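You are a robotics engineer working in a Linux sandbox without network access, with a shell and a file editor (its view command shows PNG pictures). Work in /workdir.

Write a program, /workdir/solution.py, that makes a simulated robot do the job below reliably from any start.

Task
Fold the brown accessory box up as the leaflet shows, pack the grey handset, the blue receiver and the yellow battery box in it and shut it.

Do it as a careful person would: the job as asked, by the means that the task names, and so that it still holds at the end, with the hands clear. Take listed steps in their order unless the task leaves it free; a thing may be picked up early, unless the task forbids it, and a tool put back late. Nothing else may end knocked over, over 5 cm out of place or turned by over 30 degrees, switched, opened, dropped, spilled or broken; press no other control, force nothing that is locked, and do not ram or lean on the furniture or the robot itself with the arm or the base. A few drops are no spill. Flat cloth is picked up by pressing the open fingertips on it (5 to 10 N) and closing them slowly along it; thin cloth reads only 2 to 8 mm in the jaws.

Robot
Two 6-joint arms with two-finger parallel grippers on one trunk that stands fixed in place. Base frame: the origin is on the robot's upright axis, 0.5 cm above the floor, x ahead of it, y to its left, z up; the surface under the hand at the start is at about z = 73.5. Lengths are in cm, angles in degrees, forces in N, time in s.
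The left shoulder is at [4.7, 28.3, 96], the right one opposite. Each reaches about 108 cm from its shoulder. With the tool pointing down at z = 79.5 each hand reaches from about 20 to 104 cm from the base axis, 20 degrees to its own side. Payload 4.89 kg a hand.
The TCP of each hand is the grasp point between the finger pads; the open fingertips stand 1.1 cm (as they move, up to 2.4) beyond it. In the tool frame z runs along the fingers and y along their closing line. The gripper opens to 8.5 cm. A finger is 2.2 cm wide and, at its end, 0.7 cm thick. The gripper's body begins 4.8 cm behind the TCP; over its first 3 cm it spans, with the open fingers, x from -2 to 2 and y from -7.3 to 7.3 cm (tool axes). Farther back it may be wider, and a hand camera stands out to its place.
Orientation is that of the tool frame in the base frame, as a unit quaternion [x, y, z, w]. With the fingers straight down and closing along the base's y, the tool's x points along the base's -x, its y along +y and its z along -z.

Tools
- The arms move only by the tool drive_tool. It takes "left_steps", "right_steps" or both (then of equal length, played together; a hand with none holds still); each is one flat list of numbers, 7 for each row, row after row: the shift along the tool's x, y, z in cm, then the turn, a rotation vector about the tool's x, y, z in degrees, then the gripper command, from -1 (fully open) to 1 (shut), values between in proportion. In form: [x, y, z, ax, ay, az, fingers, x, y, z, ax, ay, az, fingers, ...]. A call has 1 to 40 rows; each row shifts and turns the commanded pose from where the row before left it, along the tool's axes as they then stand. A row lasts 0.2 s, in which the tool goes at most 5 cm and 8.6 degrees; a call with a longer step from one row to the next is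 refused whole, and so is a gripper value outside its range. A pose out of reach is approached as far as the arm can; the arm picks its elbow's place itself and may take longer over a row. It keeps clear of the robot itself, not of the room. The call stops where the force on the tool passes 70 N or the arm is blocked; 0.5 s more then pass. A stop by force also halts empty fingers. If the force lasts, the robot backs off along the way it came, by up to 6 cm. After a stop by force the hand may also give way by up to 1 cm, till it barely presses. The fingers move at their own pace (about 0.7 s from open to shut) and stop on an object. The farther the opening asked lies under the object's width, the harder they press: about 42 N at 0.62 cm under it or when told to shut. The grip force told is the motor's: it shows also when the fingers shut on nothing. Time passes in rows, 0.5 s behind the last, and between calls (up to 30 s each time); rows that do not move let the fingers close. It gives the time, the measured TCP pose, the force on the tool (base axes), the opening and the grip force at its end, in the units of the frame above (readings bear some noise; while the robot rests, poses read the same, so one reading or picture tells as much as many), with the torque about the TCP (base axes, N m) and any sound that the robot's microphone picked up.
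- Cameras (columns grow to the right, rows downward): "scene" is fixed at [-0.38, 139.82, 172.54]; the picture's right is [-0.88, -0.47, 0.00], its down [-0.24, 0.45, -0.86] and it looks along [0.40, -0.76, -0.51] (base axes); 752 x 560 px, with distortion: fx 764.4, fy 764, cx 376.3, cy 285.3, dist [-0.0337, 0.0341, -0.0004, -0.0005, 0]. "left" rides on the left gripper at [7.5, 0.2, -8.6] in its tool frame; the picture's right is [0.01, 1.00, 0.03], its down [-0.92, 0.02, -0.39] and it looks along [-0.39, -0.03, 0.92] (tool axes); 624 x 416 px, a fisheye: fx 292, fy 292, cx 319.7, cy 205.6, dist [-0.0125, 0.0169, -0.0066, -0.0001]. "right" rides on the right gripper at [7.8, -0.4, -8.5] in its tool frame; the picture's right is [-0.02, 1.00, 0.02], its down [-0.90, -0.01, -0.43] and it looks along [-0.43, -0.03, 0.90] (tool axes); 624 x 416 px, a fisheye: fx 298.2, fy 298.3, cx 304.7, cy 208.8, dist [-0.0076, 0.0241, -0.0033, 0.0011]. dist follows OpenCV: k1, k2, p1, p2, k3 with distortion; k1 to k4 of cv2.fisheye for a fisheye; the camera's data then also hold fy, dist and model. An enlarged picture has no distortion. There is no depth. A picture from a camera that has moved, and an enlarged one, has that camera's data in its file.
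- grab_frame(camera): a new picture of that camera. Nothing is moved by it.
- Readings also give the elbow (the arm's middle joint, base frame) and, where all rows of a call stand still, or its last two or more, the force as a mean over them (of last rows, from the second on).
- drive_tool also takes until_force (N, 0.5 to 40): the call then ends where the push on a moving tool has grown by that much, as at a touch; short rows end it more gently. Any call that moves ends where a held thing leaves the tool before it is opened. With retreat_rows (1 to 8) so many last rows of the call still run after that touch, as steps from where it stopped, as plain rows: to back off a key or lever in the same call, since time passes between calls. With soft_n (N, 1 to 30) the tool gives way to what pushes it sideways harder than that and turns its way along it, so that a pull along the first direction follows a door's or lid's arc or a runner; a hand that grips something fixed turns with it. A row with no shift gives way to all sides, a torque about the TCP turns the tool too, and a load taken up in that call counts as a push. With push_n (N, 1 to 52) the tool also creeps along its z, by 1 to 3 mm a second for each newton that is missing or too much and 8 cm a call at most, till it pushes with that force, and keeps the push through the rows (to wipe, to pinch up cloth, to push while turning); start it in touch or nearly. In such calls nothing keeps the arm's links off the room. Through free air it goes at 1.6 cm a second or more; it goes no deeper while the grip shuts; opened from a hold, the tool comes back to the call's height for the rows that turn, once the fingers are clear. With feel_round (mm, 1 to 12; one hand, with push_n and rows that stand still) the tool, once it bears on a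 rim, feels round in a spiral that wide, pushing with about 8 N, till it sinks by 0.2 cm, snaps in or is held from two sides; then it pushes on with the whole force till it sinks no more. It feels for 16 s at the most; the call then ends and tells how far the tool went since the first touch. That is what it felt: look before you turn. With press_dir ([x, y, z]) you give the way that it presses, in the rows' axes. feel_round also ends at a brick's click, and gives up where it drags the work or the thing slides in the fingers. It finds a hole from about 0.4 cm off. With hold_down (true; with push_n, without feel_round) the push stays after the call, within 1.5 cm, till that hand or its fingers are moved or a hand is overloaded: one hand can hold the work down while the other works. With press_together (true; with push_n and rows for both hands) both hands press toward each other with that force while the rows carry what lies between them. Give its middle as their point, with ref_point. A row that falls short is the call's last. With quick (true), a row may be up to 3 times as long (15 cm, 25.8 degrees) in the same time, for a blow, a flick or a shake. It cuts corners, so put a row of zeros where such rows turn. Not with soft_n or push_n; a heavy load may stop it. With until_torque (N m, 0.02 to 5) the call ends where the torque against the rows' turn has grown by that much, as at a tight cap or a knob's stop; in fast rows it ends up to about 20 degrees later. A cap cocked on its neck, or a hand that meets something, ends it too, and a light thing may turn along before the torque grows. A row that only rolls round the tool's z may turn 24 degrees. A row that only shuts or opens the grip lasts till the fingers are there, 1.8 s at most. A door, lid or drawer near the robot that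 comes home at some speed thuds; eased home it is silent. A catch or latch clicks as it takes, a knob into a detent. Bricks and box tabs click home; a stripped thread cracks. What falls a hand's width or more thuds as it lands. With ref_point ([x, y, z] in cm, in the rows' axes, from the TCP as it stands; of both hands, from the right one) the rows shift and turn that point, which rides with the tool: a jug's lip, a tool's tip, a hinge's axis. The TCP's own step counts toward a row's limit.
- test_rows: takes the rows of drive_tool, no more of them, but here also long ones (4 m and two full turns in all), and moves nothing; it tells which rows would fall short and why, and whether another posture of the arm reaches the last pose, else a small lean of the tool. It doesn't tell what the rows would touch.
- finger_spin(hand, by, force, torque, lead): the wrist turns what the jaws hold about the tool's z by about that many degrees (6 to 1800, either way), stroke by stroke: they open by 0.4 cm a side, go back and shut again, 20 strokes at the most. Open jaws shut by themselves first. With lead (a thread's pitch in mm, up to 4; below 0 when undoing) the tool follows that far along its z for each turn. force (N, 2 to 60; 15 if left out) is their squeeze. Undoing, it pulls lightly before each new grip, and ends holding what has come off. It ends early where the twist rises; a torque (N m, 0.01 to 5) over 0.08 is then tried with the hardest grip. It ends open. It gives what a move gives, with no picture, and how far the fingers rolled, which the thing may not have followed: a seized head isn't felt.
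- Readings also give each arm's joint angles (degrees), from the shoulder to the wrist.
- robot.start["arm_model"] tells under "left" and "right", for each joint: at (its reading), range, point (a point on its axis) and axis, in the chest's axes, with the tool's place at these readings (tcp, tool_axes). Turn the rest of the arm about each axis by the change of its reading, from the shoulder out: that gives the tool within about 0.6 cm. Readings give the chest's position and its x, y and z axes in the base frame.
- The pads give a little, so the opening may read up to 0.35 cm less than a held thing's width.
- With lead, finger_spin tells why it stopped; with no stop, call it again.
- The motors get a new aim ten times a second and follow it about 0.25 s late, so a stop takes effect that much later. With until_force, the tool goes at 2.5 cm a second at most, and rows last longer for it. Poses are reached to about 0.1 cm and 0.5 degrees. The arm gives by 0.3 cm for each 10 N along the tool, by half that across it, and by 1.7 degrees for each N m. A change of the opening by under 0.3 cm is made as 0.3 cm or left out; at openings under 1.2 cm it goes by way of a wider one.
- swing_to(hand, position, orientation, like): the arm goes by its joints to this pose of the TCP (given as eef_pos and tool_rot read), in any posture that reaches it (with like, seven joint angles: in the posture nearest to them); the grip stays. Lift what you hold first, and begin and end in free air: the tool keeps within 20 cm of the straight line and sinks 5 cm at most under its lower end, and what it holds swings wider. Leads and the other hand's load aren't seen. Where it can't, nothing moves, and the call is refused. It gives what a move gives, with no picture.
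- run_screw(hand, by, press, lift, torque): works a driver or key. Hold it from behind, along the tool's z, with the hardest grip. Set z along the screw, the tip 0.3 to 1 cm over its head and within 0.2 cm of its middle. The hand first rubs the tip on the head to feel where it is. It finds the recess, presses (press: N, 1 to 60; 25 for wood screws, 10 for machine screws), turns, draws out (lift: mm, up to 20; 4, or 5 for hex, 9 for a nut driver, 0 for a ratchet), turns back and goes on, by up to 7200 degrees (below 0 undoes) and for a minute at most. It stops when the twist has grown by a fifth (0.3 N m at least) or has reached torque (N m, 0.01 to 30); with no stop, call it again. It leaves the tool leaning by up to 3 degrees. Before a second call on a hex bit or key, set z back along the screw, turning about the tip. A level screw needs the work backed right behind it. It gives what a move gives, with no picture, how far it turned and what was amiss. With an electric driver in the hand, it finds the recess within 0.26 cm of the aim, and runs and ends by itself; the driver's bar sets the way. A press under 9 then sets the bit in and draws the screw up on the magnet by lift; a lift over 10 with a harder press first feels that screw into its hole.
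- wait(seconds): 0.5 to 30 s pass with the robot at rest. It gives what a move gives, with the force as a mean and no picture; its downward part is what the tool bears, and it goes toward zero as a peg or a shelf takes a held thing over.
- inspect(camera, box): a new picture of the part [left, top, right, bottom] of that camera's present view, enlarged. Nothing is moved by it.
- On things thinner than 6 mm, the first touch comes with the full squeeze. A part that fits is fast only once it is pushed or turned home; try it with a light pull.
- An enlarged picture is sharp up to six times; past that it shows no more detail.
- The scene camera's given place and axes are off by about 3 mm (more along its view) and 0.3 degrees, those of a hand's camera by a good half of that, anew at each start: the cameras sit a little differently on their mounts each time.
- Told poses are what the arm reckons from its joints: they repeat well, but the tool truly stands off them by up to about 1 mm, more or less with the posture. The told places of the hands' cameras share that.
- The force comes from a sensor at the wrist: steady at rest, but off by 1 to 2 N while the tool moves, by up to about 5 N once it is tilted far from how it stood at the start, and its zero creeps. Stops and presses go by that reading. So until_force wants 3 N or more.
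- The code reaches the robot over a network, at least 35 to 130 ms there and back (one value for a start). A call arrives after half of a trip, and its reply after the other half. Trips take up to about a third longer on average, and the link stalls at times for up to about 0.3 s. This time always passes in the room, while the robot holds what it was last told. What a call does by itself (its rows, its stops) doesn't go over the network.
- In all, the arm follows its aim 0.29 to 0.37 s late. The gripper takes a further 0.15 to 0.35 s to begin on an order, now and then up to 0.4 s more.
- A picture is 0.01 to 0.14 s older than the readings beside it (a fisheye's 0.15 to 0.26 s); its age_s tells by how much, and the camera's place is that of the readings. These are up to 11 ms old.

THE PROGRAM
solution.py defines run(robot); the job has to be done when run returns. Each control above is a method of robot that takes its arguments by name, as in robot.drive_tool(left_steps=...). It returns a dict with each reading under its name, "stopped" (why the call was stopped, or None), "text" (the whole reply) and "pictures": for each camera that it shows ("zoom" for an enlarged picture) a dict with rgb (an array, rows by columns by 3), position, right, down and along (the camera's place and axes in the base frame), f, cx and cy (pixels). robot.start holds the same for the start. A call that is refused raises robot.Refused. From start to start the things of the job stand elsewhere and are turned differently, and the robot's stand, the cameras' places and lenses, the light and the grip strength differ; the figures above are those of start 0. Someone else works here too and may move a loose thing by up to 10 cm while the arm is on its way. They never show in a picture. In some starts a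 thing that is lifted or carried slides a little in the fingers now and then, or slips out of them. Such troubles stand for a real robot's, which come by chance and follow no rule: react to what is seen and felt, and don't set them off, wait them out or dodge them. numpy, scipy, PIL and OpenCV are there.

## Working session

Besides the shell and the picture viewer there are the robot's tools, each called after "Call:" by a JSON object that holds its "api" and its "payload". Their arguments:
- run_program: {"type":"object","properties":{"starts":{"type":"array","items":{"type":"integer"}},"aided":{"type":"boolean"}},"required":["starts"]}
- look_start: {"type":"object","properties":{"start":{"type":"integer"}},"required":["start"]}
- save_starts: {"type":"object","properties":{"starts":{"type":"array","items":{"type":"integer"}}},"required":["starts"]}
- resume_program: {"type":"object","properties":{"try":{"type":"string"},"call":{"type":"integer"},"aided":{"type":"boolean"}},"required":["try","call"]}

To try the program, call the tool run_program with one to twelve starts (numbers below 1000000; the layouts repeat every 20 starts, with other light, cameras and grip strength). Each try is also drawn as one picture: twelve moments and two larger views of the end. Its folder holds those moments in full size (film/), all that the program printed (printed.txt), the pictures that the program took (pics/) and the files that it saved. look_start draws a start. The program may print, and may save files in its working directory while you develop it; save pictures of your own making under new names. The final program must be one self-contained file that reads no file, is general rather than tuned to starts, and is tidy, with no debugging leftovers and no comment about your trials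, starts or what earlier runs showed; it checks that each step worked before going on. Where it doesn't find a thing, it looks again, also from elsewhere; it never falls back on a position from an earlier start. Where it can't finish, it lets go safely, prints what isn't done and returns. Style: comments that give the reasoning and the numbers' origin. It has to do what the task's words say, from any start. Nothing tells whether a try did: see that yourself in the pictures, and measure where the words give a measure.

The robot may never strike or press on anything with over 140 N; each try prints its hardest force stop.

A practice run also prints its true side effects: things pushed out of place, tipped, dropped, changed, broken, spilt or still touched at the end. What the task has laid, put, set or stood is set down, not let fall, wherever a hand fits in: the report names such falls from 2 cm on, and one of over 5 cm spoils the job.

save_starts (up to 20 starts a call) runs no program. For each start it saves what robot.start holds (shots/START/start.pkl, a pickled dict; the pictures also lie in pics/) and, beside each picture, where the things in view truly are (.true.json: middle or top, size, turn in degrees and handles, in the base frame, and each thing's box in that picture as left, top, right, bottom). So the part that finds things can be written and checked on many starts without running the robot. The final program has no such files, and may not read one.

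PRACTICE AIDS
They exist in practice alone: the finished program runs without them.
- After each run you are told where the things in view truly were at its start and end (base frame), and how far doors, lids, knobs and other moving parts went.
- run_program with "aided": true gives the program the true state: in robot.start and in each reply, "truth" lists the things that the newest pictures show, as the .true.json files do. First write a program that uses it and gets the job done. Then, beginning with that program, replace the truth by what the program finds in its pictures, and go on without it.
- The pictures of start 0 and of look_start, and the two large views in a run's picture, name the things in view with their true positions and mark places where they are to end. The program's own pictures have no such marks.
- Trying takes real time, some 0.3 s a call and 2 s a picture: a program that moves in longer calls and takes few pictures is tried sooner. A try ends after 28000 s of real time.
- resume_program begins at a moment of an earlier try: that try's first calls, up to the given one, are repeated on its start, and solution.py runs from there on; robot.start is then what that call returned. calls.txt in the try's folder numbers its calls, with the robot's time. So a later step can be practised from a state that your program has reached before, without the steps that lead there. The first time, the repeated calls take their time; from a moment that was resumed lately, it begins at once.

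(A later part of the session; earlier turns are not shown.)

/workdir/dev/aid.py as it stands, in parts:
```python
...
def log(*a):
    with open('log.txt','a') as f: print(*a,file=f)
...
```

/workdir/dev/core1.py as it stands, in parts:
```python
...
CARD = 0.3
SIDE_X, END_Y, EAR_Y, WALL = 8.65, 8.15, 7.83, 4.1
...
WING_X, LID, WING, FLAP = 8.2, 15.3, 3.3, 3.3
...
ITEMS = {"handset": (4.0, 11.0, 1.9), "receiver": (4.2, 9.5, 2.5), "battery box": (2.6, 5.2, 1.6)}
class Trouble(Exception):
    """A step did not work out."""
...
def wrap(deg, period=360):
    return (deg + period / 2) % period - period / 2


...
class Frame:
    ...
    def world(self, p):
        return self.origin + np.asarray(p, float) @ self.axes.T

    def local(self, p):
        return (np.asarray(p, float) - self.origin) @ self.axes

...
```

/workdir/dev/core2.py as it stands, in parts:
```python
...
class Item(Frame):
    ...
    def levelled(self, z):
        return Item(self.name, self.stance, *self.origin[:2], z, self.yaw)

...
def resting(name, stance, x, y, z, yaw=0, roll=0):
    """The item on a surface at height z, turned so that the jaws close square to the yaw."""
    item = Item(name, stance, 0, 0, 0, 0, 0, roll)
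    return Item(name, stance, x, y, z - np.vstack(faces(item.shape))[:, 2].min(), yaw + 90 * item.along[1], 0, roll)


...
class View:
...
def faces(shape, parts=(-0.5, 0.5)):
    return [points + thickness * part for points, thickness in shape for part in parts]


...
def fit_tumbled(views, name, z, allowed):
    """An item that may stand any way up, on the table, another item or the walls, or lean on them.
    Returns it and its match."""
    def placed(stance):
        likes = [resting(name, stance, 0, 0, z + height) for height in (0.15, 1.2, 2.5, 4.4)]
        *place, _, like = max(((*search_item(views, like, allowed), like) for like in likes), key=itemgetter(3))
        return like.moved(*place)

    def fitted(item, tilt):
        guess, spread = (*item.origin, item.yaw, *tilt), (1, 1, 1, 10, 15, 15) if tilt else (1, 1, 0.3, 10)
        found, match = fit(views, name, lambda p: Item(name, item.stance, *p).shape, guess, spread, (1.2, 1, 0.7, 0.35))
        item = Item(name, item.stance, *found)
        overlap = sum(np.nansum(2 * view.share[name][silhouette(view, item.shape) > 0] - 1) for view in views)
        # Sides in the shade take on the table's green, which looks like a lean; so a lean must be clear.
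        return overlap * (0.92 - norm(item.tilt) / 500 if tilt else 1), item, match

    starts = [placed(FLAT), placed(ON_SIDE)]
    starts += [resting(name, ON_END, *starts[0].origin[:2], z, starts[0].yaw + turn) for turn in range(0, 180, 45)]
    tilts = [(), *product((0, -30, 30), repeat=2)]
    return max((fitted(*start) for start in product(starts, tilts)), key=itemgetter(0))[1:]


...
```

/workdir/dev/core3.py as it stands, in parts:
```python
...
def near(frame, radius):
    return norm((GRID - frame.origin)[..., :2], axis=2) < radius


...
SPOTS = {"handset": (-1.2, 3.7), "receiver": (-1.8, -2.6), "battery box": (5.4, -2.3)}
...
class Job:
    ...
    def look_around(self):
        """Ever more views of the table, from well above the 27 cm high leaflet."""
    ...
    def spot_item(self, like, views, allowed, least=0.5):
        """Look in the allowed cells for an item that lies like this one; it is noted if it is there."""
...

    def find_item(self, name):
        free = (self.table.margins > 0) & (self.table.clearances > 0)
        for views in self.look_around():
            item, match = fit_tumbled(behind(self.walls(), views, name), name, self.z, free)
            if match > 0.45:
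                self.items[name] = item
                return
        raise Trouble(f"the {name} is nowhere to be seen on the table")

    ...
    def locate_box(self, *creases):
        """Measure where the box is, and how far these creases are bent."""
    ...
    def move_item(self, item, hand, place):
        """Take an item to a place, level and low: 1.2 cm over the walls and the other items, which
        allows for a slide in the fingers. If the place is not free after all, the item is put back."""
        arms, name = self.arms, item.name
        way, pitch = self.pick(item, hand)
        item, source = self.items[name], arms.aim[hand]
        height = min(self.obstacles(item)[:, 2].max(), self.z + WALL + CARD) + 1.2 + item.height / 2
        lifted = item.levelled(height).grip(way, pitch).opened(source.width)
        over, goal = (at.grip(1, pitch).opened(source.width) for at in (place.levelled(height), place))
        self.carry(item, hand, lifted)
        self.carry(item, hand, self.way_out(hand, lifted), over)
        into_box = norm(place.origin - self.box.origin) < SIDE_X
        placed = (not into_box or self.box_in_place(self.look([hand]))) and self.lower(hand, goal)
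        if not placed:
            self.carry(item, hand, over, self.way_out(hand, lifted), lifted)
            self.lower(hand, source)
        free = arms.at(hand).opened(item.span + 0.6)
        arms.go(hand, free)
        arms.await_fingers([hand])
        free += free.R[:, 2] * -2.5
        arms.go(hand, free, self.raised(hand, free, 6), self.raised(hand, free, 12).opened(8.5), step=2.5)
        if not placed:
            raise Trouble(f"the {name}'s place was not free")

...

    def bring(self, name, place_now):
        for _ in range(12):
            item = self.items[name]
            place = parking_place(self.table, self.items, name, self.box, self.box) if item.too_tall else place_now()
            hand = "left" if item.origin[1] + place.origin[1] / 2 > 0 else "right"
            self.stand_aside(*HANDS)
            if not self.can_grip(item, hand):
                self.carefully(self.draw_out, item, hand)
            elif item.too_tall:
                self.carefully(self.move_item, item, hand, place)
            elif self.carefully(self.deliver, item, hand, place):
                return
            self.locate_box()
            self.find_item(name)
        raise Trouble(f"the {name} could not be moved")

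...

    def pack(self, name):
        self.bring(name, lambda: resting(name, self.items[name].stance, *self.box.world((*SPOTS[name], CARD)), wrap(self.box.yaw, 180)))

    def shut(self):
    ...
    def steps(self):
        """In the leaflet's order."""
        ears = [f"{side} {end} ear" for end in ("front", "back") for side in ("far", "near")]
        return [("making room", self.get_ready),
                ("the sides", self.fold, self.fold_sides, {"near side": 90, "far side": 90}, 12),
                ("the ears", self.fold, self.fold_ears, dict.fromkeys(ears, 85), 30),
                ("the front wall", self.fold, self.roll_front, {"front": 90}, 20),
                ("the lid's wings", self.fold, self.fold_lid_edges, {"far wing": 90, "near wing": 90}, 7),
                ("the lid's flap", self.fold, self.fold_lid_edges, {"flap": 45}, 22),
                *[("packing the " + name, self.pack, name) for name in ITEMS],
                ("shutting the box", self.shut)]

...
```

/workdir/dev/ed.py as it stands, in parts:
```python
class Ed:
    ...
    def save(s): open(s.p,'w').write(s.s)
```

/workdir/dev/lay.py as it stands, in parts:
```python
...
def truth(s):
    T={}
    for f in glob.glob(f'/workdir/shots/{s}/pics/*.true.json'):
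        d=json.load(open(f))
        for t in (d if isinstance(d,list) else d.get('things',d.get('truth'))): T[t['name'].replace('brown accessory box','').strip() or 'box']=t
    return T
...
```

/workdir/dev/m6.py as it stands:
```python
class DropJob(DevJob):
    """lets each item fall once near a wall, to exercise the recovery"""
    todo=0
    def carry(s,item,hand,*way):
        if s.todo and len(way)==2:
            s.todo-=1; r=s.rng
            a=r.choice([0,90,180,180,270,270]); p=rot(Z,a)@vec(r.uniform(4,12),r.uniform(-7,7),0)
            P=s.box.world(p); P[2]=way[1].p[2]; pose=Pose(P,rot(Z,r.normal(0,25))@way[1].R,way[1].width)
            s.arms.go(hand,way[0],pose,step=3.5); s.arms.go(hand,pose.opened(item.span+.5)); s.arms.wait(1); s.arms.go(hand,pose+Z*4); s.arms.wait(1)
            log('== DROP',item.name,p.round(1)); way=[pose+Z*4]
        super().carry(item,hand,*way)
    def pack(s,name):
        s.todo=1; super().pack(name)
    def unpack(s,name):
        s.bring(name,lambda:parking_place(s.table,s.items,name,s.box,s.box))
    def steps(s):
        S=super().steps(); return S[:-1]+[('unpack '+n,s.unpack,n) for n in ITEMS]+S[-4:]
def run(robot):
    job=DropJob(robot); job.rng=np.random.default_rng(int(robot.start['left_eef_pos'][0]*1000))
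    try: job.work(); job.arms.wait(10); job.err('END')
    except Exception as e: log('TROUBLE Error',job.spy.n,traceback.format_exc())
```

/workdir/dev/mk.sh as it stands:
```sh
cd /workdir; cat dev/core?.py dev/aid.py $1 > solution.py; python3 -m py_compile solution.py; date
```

```bash
cd /workdir && awk '$1>=690 && $1<=735 || /^ |^==/' runs/041_start21/log.txt | awk '/^696 /{p=1} p' | head -60 | cut -c1-220; python3 - <<'E'
import json
for l in open('runs/041_start21/truth.jsonl'):
    d=json.loads(l)
    if 696<=d['n']<=732:
        for t in d['r'].get('truth') or []:
            if 'battery' in t['name'] or (d['n']==696 and ('handset' in t['name'] or 'receiver' in t['name'])): print(d['n'],{k:v for k,v in t.items() if k!='box'})
E
```

```text
696 {'name': 'grey handset', 'centre': [65.0, -0.5, 75.9], 'size': [4.0, 11.0, 1.9], 'yaw': -90.0, 'tilt': 0, 'foot_top_z': [74.9, 76.8]}
696 {'name': 'blue receiver', 'centre': [64.4, -6.8, 76.2], 'size': [4.2, 9.5, 2.5], 'yaw': -89.0, 'tilt': 0, 'foot_top_z': [74.9, 77.4]}
696 {'name': 'yellow battery box', 'centre': [72.3, -5.4, 76.2], 'size': [2.6, 5.2, 1.6], 'yaw': -87.0, 'tilt': 90, 'foot_top_z': [74.9, 77.5]}
697 {'name': 'yellow battery box', 'centre': [72.3, -5.4, 76.2], 'size': [2.6, 5.2, 1.6], 'yaw': -87.0, 'tilt': 90, 'foot_top_z': [74.9, 77.5]}
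698 {'name': 'yellow battery box', 'centre': [72.3, -5.4, 76.2], 'size': [2.6, 5.2, 1.6], 'yaw': -87.0, 'tilt': 90, 'foot_top_z': [74.9, 77.5]}
699 {'name': 'yellow battery box', 'centre': [72.3, -5.4, 76.2], 'size': [2.6, 5.2, 1.6], 'yaw': -87.0, 'tilt': 90, 'foot_top_z': [74.9, 77.5]}
700 {'name': 'yellow battery box', 'centre': [72.3, -5.4, 76.2], 'size': [2.6, 5.2, 1.6], 'yaw': -87.0, 'tilt': 90, 'foot_top_z': [74.9, 77.5]}
701 {'name': 'yellow battery box', 'centre': [72.3, -5.4, 76.2], 'size': [2.6, 5.2, 1.6], 'yaw': -87.0, 'tilt': 90, 'foot_top_z': [74.9, 77.5]}
702 {'name': 'yellow battery box', 'centre': [72.3, -5.4, 76.2], 'size': [2.6, 5.2, 1.6], 'yaw': -87.0, 'tilt': 90, 'foot_top_z': [74.9, 77.5]}
703 {'name': 'yellow battery box', 'centre': [72.3, -5.4, 76.2], 'size': [2.6, 5.2, 1.6], 'yaw': -87.0, 'tilt': 90, 'foot_top_z': [74.9, 77.5]}
704 {'name': 'yellow battery box', 'centre': [72.3, -5.4, 76.3], 'size': [2.6, 5.2, 1.6], 'yaw': -101.0, 'tilt': 90, 'foot_top_z': [74.9, 77.6]}
705 {'name': 'yellow battery box', 'centre': [72.3, -5.4, 76.3], 'size': [2.6, 5.2, 1.6], 'yaw': -101.0, 'tilt': 90, 'foot_top_z': [74.9, 77.6]}
706 {'name': 'yellow battery box', 'centre': [72.3, -5.4, 76.3], 'size': [2.6, 5.2, 1.6], 'yaw': -106.0, 'tilt': 90, 'foot_top_z': [74.9, 77.6]}
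707 {'name': 'yellow battery box', 'centre': [72.3, -5.4, 76.3], 'size': [2.6, 5.2, 1.6], 'yaw': -105.0, 'tilt': 90, 'foot_top_z': [74.9, 77.6]}
708 {'name': 'yellow battery box', 'centre': [72.3, -5.4, 76.3], 'size': [2.6, 5.2, 1.6], 'yaw': -106.0, 'tilt': 90, 'foot_top_z': [74.9, 77.6]}
709 {'name': 'yellow battery box', 'centre': [72.3, -5.6, 80.5], 'size': [2.6, 5.2, 1.6], 'yaw': -69.0, 'tilt': 90, 'foot_top_z': [78.8, 82.1]}
710 {'name': 'yellow battery box', 'centre': [72.1, -6.6, 80.5], 'size': [2.6, 5.2, 1.6], 'yaw': -91.0, 'tilt': 90, 'foot_top_z': [78.8, 82.1]}
711 {'name': 'yellow battery box', 'centre': [72.1, -6.5, 80.4], 'size': [2.6, 5.2, 1.6], 'yaw': -91.0, 'tilt': 90, 'foot_top_z': [78.8, 82.1]}
712 {'name': 'yellow battery box', 'centre': [72.1, -6.5, 80.4], 'size': [2.6, 5.2, 1.6], 'yaw': -91.0, 'tilt': 90, 'foot_top_z': [78.8, 82.1]}
713 {'name': 'yellow battery box', 'centre': [72.1, -6.5, 76.6], 'size': [2.6, 5.2, 1.6], 'yaw': -96.0, 'tilt': 91, 'foot_top_z': [75.1, 78.2]}
714 {'name': 'yellow battery box', 'centre': [72.2, -5.4, 80.6], 'size': [2.6, 5.2, 1.6], 'yaw': -73.0, 'tilt': 90, 'foot_top_z': [79.1, 82.2]}
715 {'name': 'yellow battery box', 'centre': [72.3, -5.4, 77.0], 'size': [2.6, 5.2, 1.6], 'yaw': 115.0, 'tilt': 90, 'foot_top_z': [75.6, 78.5]}
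716 {'name': 'yellow battery box', 'centre': [72.3, -5.4, 76.4], 'size': [2.6, 5.2, 1.6], 'yaw': 115.0, 'tilt': 90, 'foot_top_z': [74.9, 77.8]}
717 {'name': 'yellow battery box', 'centre': [72.3, -5.4, 76.2], 'size': [2.6, 5.2, 1.6], 'yaw': -87.0, 'tilt': 90, 'foot_top_z': [74.9, 77.5]}
718 {'name': 'yellow battery box', 'centre': [72.3, -5.4, 76.2], 'size': [2.6, 5.2, 1.6], 'yaw': -87.0, 'tilt': 90, 'foot_top_z': [74.9, 77.5]}
719 {'name': 'yellow battery box', 'centre': [72.3, -5.4, 76.2], 'size': [2.6, 5.2, 1.6], 'yaw': -87.0, 'tilt': 90, 'foot_top_z': [74.9, 77.5]}
720 {'name': 'yellow battery box', 'centre': [72.3, -5.4, 76.2], 'size': [2.6, 5.2, 1.6], 'yaw': -87.0, 'tilt': 90, 'foot_top_z': [74.9, 77.5]}
721 {'name': 'yellow battery box', 'centre': [72.3, -5.4, 76.2], 'size': [2.6, 5.2, 1.6], 'yaw': -87.0, 'tilt': 90, 'foot_top_z': [74.9, 77.5]}
722 {'name': 'yellow battery box', 'centre': [72.3, -5.4, 76.2], 'size': [2.6, 5.2, 1.6], 'yaw': -87.0, 'tilt': 90, 'foot_top_z': [74.9, 77.5]}
723 {'name': 'yellow battery box', 'centre': [72.3, -5.4, 76.2], 'size': [2.6, 5.2, 1.6], 'yaw': -87.0, 'tilt': 90, 'foot_top_z': [74.9, 77.5]}
724 {'name': 'yellow battery box', 'centre': [72.3, -5.4, 76.2], 'size': [2.6, 5.2, 1.6], 'yaw': -87.0, 'tilt': 90, 'foot_top_z': [74.9, 77.5]}
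725 {'name': 'yellow battery box', 'centre': [72.3, -5.4, 76.2], 'size': [2.6, 5.2, 1.6], 'yaw': -87.0, 'tilt': 90, 'foot_top_z': [74.9, 77.5]}
726 {'name': 'yellow battery box', 'centre': [72.3, -5.4, 76.2], 'size': [2.6, 5.2, 1.6], 'yaw': -87.0, 'tilt': 90, 'foot_top_z': [74.9, 77.5]}
727 {'name': 'yellow battery box', 'centre': [72.3, -5.4, 76.2], 'size': [2.6, 5.2, 1.6], 'yaw': -87.0, 'tilt': 90, 'foot_top_z': [74.9, 77.5]}
728 {'name': 'yellow battery box', 'centre': [72.3, -5.4, 76.2], 'size': [2.6, 5.2, 1.6], 'yaw': -87.0, 'tilt': 90, 'foot_top_z': [74.9, 77.5]}
729 {'name': 'yellow battery box', 'centre': [72.3, -5.4, 76.2], 'size': [2.6, 5.2, 1.6], 'yaw': -87.0, 'tilt': 90, 'foot_top_z': [74.9, 77.5]}
730 {'name': 'yellow battery box', 'centre': [72.3, -5.4, 76.2], 'size': [2.6, 5.2, 1.6], 'yaw': -87.0, 'tilt': 90, 'foot_top_z': [74.9, 77.5]}
731 {'name': 'yellow battery box', 'centre': [72.3, -5.4, 76.2], 'size': [2.6, 5.2, 1.6], 'yaw': -87.0, 'tilt': 90, 'foot_top_z': [74.9, 77.5]}
732 {'name': 'yellow battery box', 'centre': [72.3, -5.4, 76.2], 'size': [2.6, 5.2, 1.6], 'yaw': -87.0, 'tilt': 90, 'foot_top_z': [74.9, 77.5]}
```

```bash
cd /workdir && grep -v '^[0-9]' runs/041_start34/log.txt | grep -E 'AGAIN|TROUBLE|END|Error|DROP|DRAW|FOUND|PUSH|set down|done' | head -40 | cut -c1-200;  python3 - <<'E'
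import json
for l in open('runs/041_start34/truth.jsonl'):
    d=json.loads(l)
    if d['n'] in (574,):
        for t in d['r'].get('truth') or []:
            if 'battery' in t['name'] or 'handset' in t['name'] or 'receiver' in t['name'] or t['name']=='brown accessory box': print(d['n'],{k:v for k,v in t.items() if k!='box'})
    if 578<=d['n']<=584: print(d['n'],d['name'],[(d['r'].get(h+'_eef_pos'),d['r'].get(h+'_tool_rot'),d['r'].get(h+'_gripper_width'),d['r'].get(h+'_force')) for h in ('left',)],d['r'].get('stopped'))
E
rm -f /tmp/a.png; python3 dev/tb.py '041*' 34:574 21:696 22:759 36:584
```

```text
  set down [-0.01  0.04  0.07] [-0.1 -0.2  0.6]
-- done making room
-- done the sides
-- done the ears
-- done the front wall
-- done the lid's wings
-- done the lid's flap
== DROP handset [-2.  11.3  0. ]
  AGAIN the handset slipped out of the fingers
== 254 FOUND handset true [-2.8 11.9  1.1] yaw 79 tilt 0 err [ 0.2 -0.1  0.1] 1 [0 0] (0, 1, 2)
  set down [-0.04  0.13  0.13] [0.1 0.  0.7]
-- done packing the handset
== DROP receiver [-5.1  0.7  0. ]
  AGAIN the receiver slipped out of the fingers
== 301 FOUND receiver true [-5.   0.4  4.5] yaw -84 tilt 14 err [ 0.  0. -0.] 0 [14.  3.] (0, 1, 2)
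  set down [ 0.13 -0.08 -0.03] [ 0.  -1.1 -1.6]
-- done packing the receiver
== DROP battery box [-7.4 -3.7  0. ]
  AGAIN the battery box slipped out of the fingers
== 352 FOUND battery box true [-7.5 -3.4  3.7] yaw 0 tilt 61 err [-0.2  0.3 -0.5] -7 [0 0] (0, 1, 2)
== DRAW
== 373 FOUND battery box true [-7.3 -3.1  3.5] yaw 0 tilt 57 err [-0.1  0.2 -0.3] -6 [0 0] (0, 1, 2)
== DRAW
  AGAIN nothing bore the fingers where they pressed
== 398 FOUND battery box true [-7.  -3.1  1. ] yaw 0 tilt 0 err [-0.1  0.   0.1] 0 [0 0] (0, 1, 2)
== DRAW
== 418 FOUND battery box true [-7.2 -0.8  1. ] yaw 0 tilt 0 err [-0.1 -0.   0. ] 9 [0 0] (0, 1, 2)
== DRAW
== 438 FOUND battery box true [-6.7  1.3  1. ] yaw 1 tilt 0 err [0.1 0.1 0. ] 5 [0 0] (0, 1, 2)
== DRAW
== 459 FOUND battery box true [-6.8  1.2  1. ] yaw 1 tilt 0 err [0.1 0.  0. ] 5 [0 0] (0, 1, 2)
  AGAIN the fingers met something on the way round the battery box
== 480 FOUND battery box true [-6.7  1.2  1. ] yaw 1 tilt 0 err [0.1 0.2 0.6] 7 [0 0] (0, 1, 2)
  AGAIN the fingers did not get hold of the battery box
== 511 FOUND battery box true [-7.  -0.3  1. ] yaw 6 tilt 0 err [0.  0.1 0.1] 5 [0 0] (0, 1, 2)
  AGAIN the fingers met something on the way round the battery box
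== 532 FOUND battery box true [-7.  -0.3  1. ] yaw 6 tilt 0 err [0.  0.1 0.2] 5 [0 0] (0, 1, 2)
  AGAIN the fingers met something on the way round the battery box
== 553 FOUND battery box true [-7.  -0.3  1. ] yaw 6 tilt 0 err [0.  0.  0.1] 6 [0 0] (0, 1, 2)
  AGAIN the fingers met something on the way round the battery box
574 {'name': 'brown accessory box', 'centre': [60.9, 9.1, 73.5], 'size': [17.3, 16.3, 0.3], 'yaw': 180.0, 'tilt': 0, 'foot_top_z': [73.4, 73.7]}
574 {'name': 'grey handset', 'centre': [60.1, 5.6, 74.6], 'size': [4.0, 11.0, 1.9], 'yaw': -77.0, 'tilt': 0, 'foot_top_z': [73.7, 75.6]}
574 {'name': 'blue receiver', 'centre': [60.4, 11.4, 74.9], 'size': [4.2, 9.5, 2.5], 'yaw': -89.0, 'tilt': 0, 'foot_top_z': [73.7, 76.2]}
574 {'name': 'yellow battery box', 'centre': [54.0, 9.5, 74.5], 'size': [2.6, 5.2, 1.6], 'yaw': -174.0, 'tilt': 0, 'foot_top_z': [73.7, 75.3]}
578 wait [([54.62, 9.61, 82.47], [-0.098, 0.98, -0.013, -0.173], 8.51, [-0.2, 1.4, 0.7])] None
579 grab_frame [(None, None, None, None)] None
580 drive_tool [([56.23, 9.9, 80.49], [-0.061, 0.983, -0.006, -0.173], 7.25, [-0.3, 0.7, 0.6])] None
581 drive_tool [([55.07, 9.76, 77.37], [-0.061, 0.984, -0.011, -0.17], 7.25, [-0.3, 1.6, 2.1])] stopped in row 1 (left hand): the force on the tool changed by as much as was asked; the commanded pose now lies on the row's line, as far along as the tool got
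582 drive_tool [([55.07, 9.76, 77.57], [-0.062, 0.983, -0.006, -0.172], 8.03, [0.0, 0.6, 0.2])] None
583 drive_tool [([55.2, 9.75, 94.53], [-0.062, 0.983, -0.006, -0.171], 8.03, [0.0, 0.7, 0.7])] None
584 drive_tool [([61.15, 16.1, 94.39], [0.708, 0.706, 0.0, -0.004], 8.51, [-0.7, 0.0, 0.0])] None
```

View /tmp/a.png

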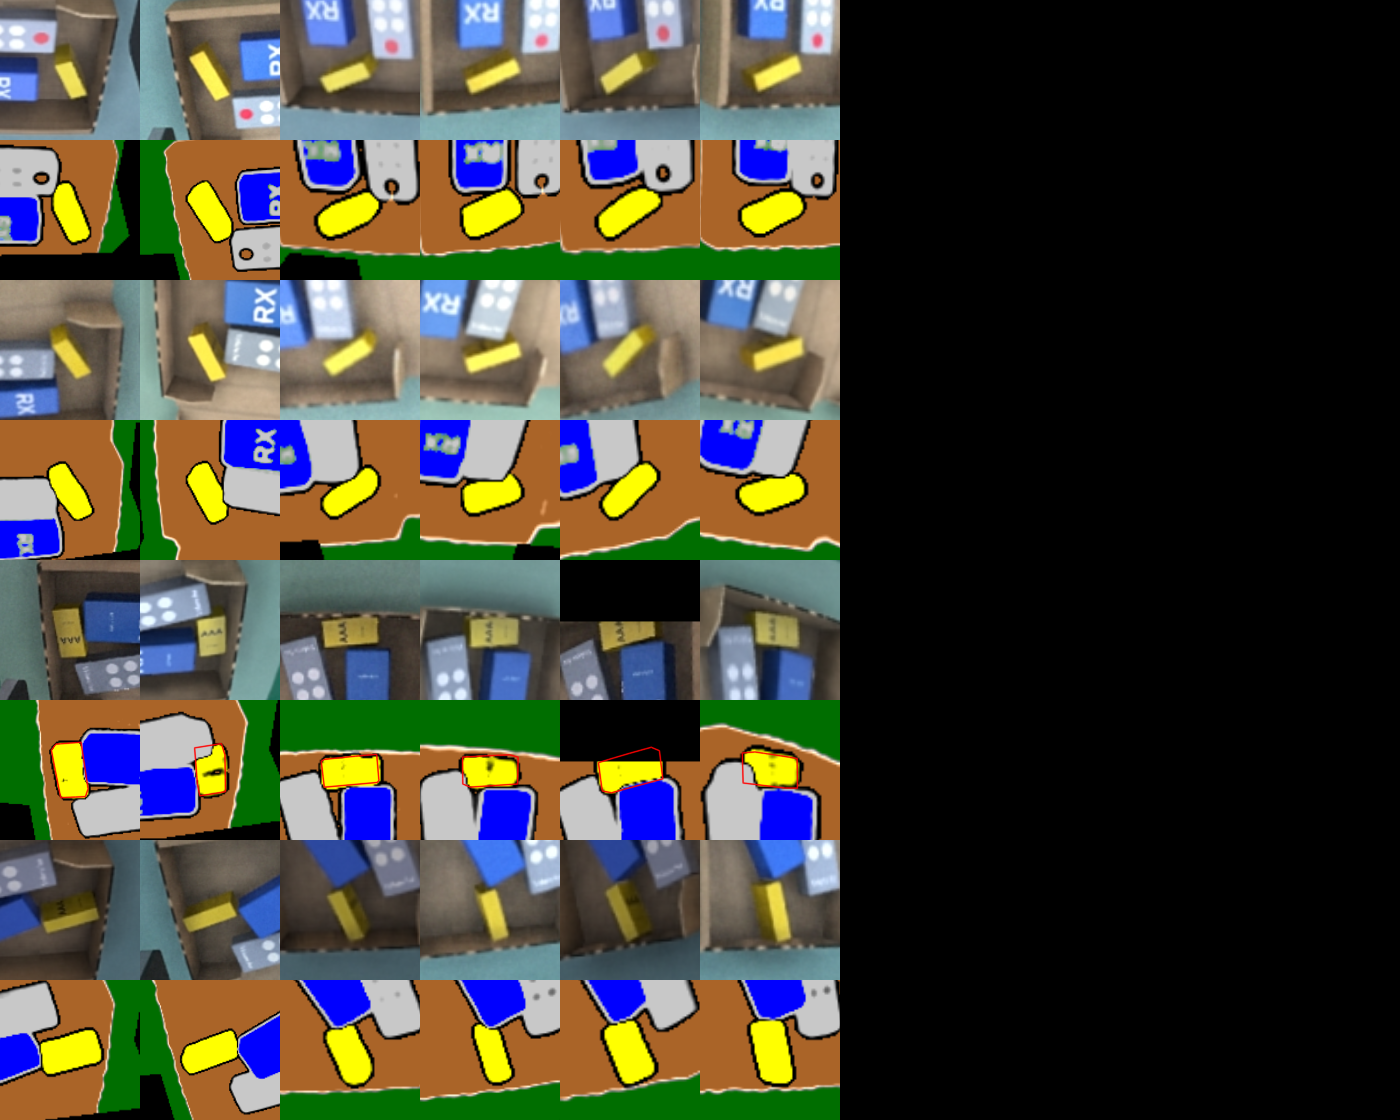

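```bash
cd /workdir && cp dev/core2.py dev/core2_v8.txt && cp dev/core3.py dev/core3_v8.txt && python3 - <<'E'
import sys; sys.path.insert(0,'dev'); from ed import Ed
e=Ed('core2.py')
e.rep('''    return max((fitted(*start) for start in product(starts, tilts)), key=itemgetter(0))[1:]
''','''    _, item, match = max((fitted(*start) for start in product(starts, tilts)), key=itemgetter(0))
    # Nothing here is between 0.3 and 1.6 cm high, so a level item seen lower lies on the table or the card.
    if not any(item.tilt) and item.origin[2] - item.height / 2 < z + 1.3:
        item = item.levelled(z + (CARD + item.height) / 2)
    return item, match
''')
e.save()
e=Ed('core3.py')
e.rep('''    def find_item(self, name):
        free =''','''    def missing_items(self, views):
        """Note how far each item has been nudged. Returns those that are not seen near their last place."""
        return [name for name in ITEMS if not self.spot_item(self.items[name], views, near(self.items[name], 3))]

    def find_item(self, name):
        """Search the whole table for an item that has been moved or has fallen."""
        free =''')
e.rep('''            if match > 0.45:
                self.items[name] = item
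''','''            if match > 0.45:
                self.missing_items(views)
                self.items[name] = item
''')
e.rep('level and low: 1.2 cm over','level and low: 0.8 cm over')
e.rep('self.z + WALL + CARD) + 1.2 + item.height','self.z + WALL + CARD) + 0.8 + item.height')
e.rep('''    def bring(self, name, place_now):
        for _ in range(12):
            item = self.items[name]
''','''    def bring(self, name, place_now, will_do=lambda name: False):
        """Get an item to its place; after four tries, any other where it will do is left at that."""
        for attempt in range(12):
            if attempt > 3 and will_do(name):
                return
            item = self.items[name]
''')
e.rep('''    def pack(self, name):
        self.bring(name, lambda: resting(name, self.items[name].stance, *self.box.world((*SPOTS[name], CARD)), wrap(self.box.yaw, 180)))
''','''    def lies_packed(self, name):
        """Lower than the lid, and clear of where the wings and the flap come down."""
        x, y, z = self.box.local(np.vstack(faces(self.items[name].shape))).T
        return abs(x).max() < WING_X - CARD and -5.9 < y.min() and y.max() < END_Y and z.max() < WALL

    def pack(self, name):
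        def place():
            return resting(name, self.items[name].stance, *self.box.world((*SPOTS[name], CARD)), wrap(self.box.yaw, 180))

        self.bring(name, place, self.lies_packed)

    def check_contents(self):
        for _ in range(4):
            for name in self.missing_items(next(self.look_around())):
                self.locate_box()
                self.find_item(name)
            astray = [name for name in ITEMS if not self.lies_packed(name)]
            if not astray:
                return
            log('  AGAIN astray', astray)
            self.pack(astray[0])
        raise Trouble("the items would not all stay in the box")
''')
e.rep('''                ("shutting the box", self.shut)]''','''                ("checking the contents", self.check_contents),
                ("shutting the box", self.shut)]''')
e.save()
E
sed -i 's/return S\[:-1\]+\[(.unpack .+n,s.unpack,n) for n in ITEMS\]+S\[-4:\]/return S[:-1]+[("unpack "+n,s.unpack,n) for n in ITEMS]+S[-5:]/' dev/m6.py; tail -7 dev/m6.py | head -3; sh dev/mk.sh dev/m6.py
```

```text
        s.bring(name,lambda:parking_place(s.table,s.items,name,s.box,s.box))
    def steps(s):
        S=super().steps(); return S[:-1]+[("unpack "+n,s.unpack,n) for n in ITEMS]+S[-5:]
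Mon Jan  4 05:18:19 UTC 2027
```

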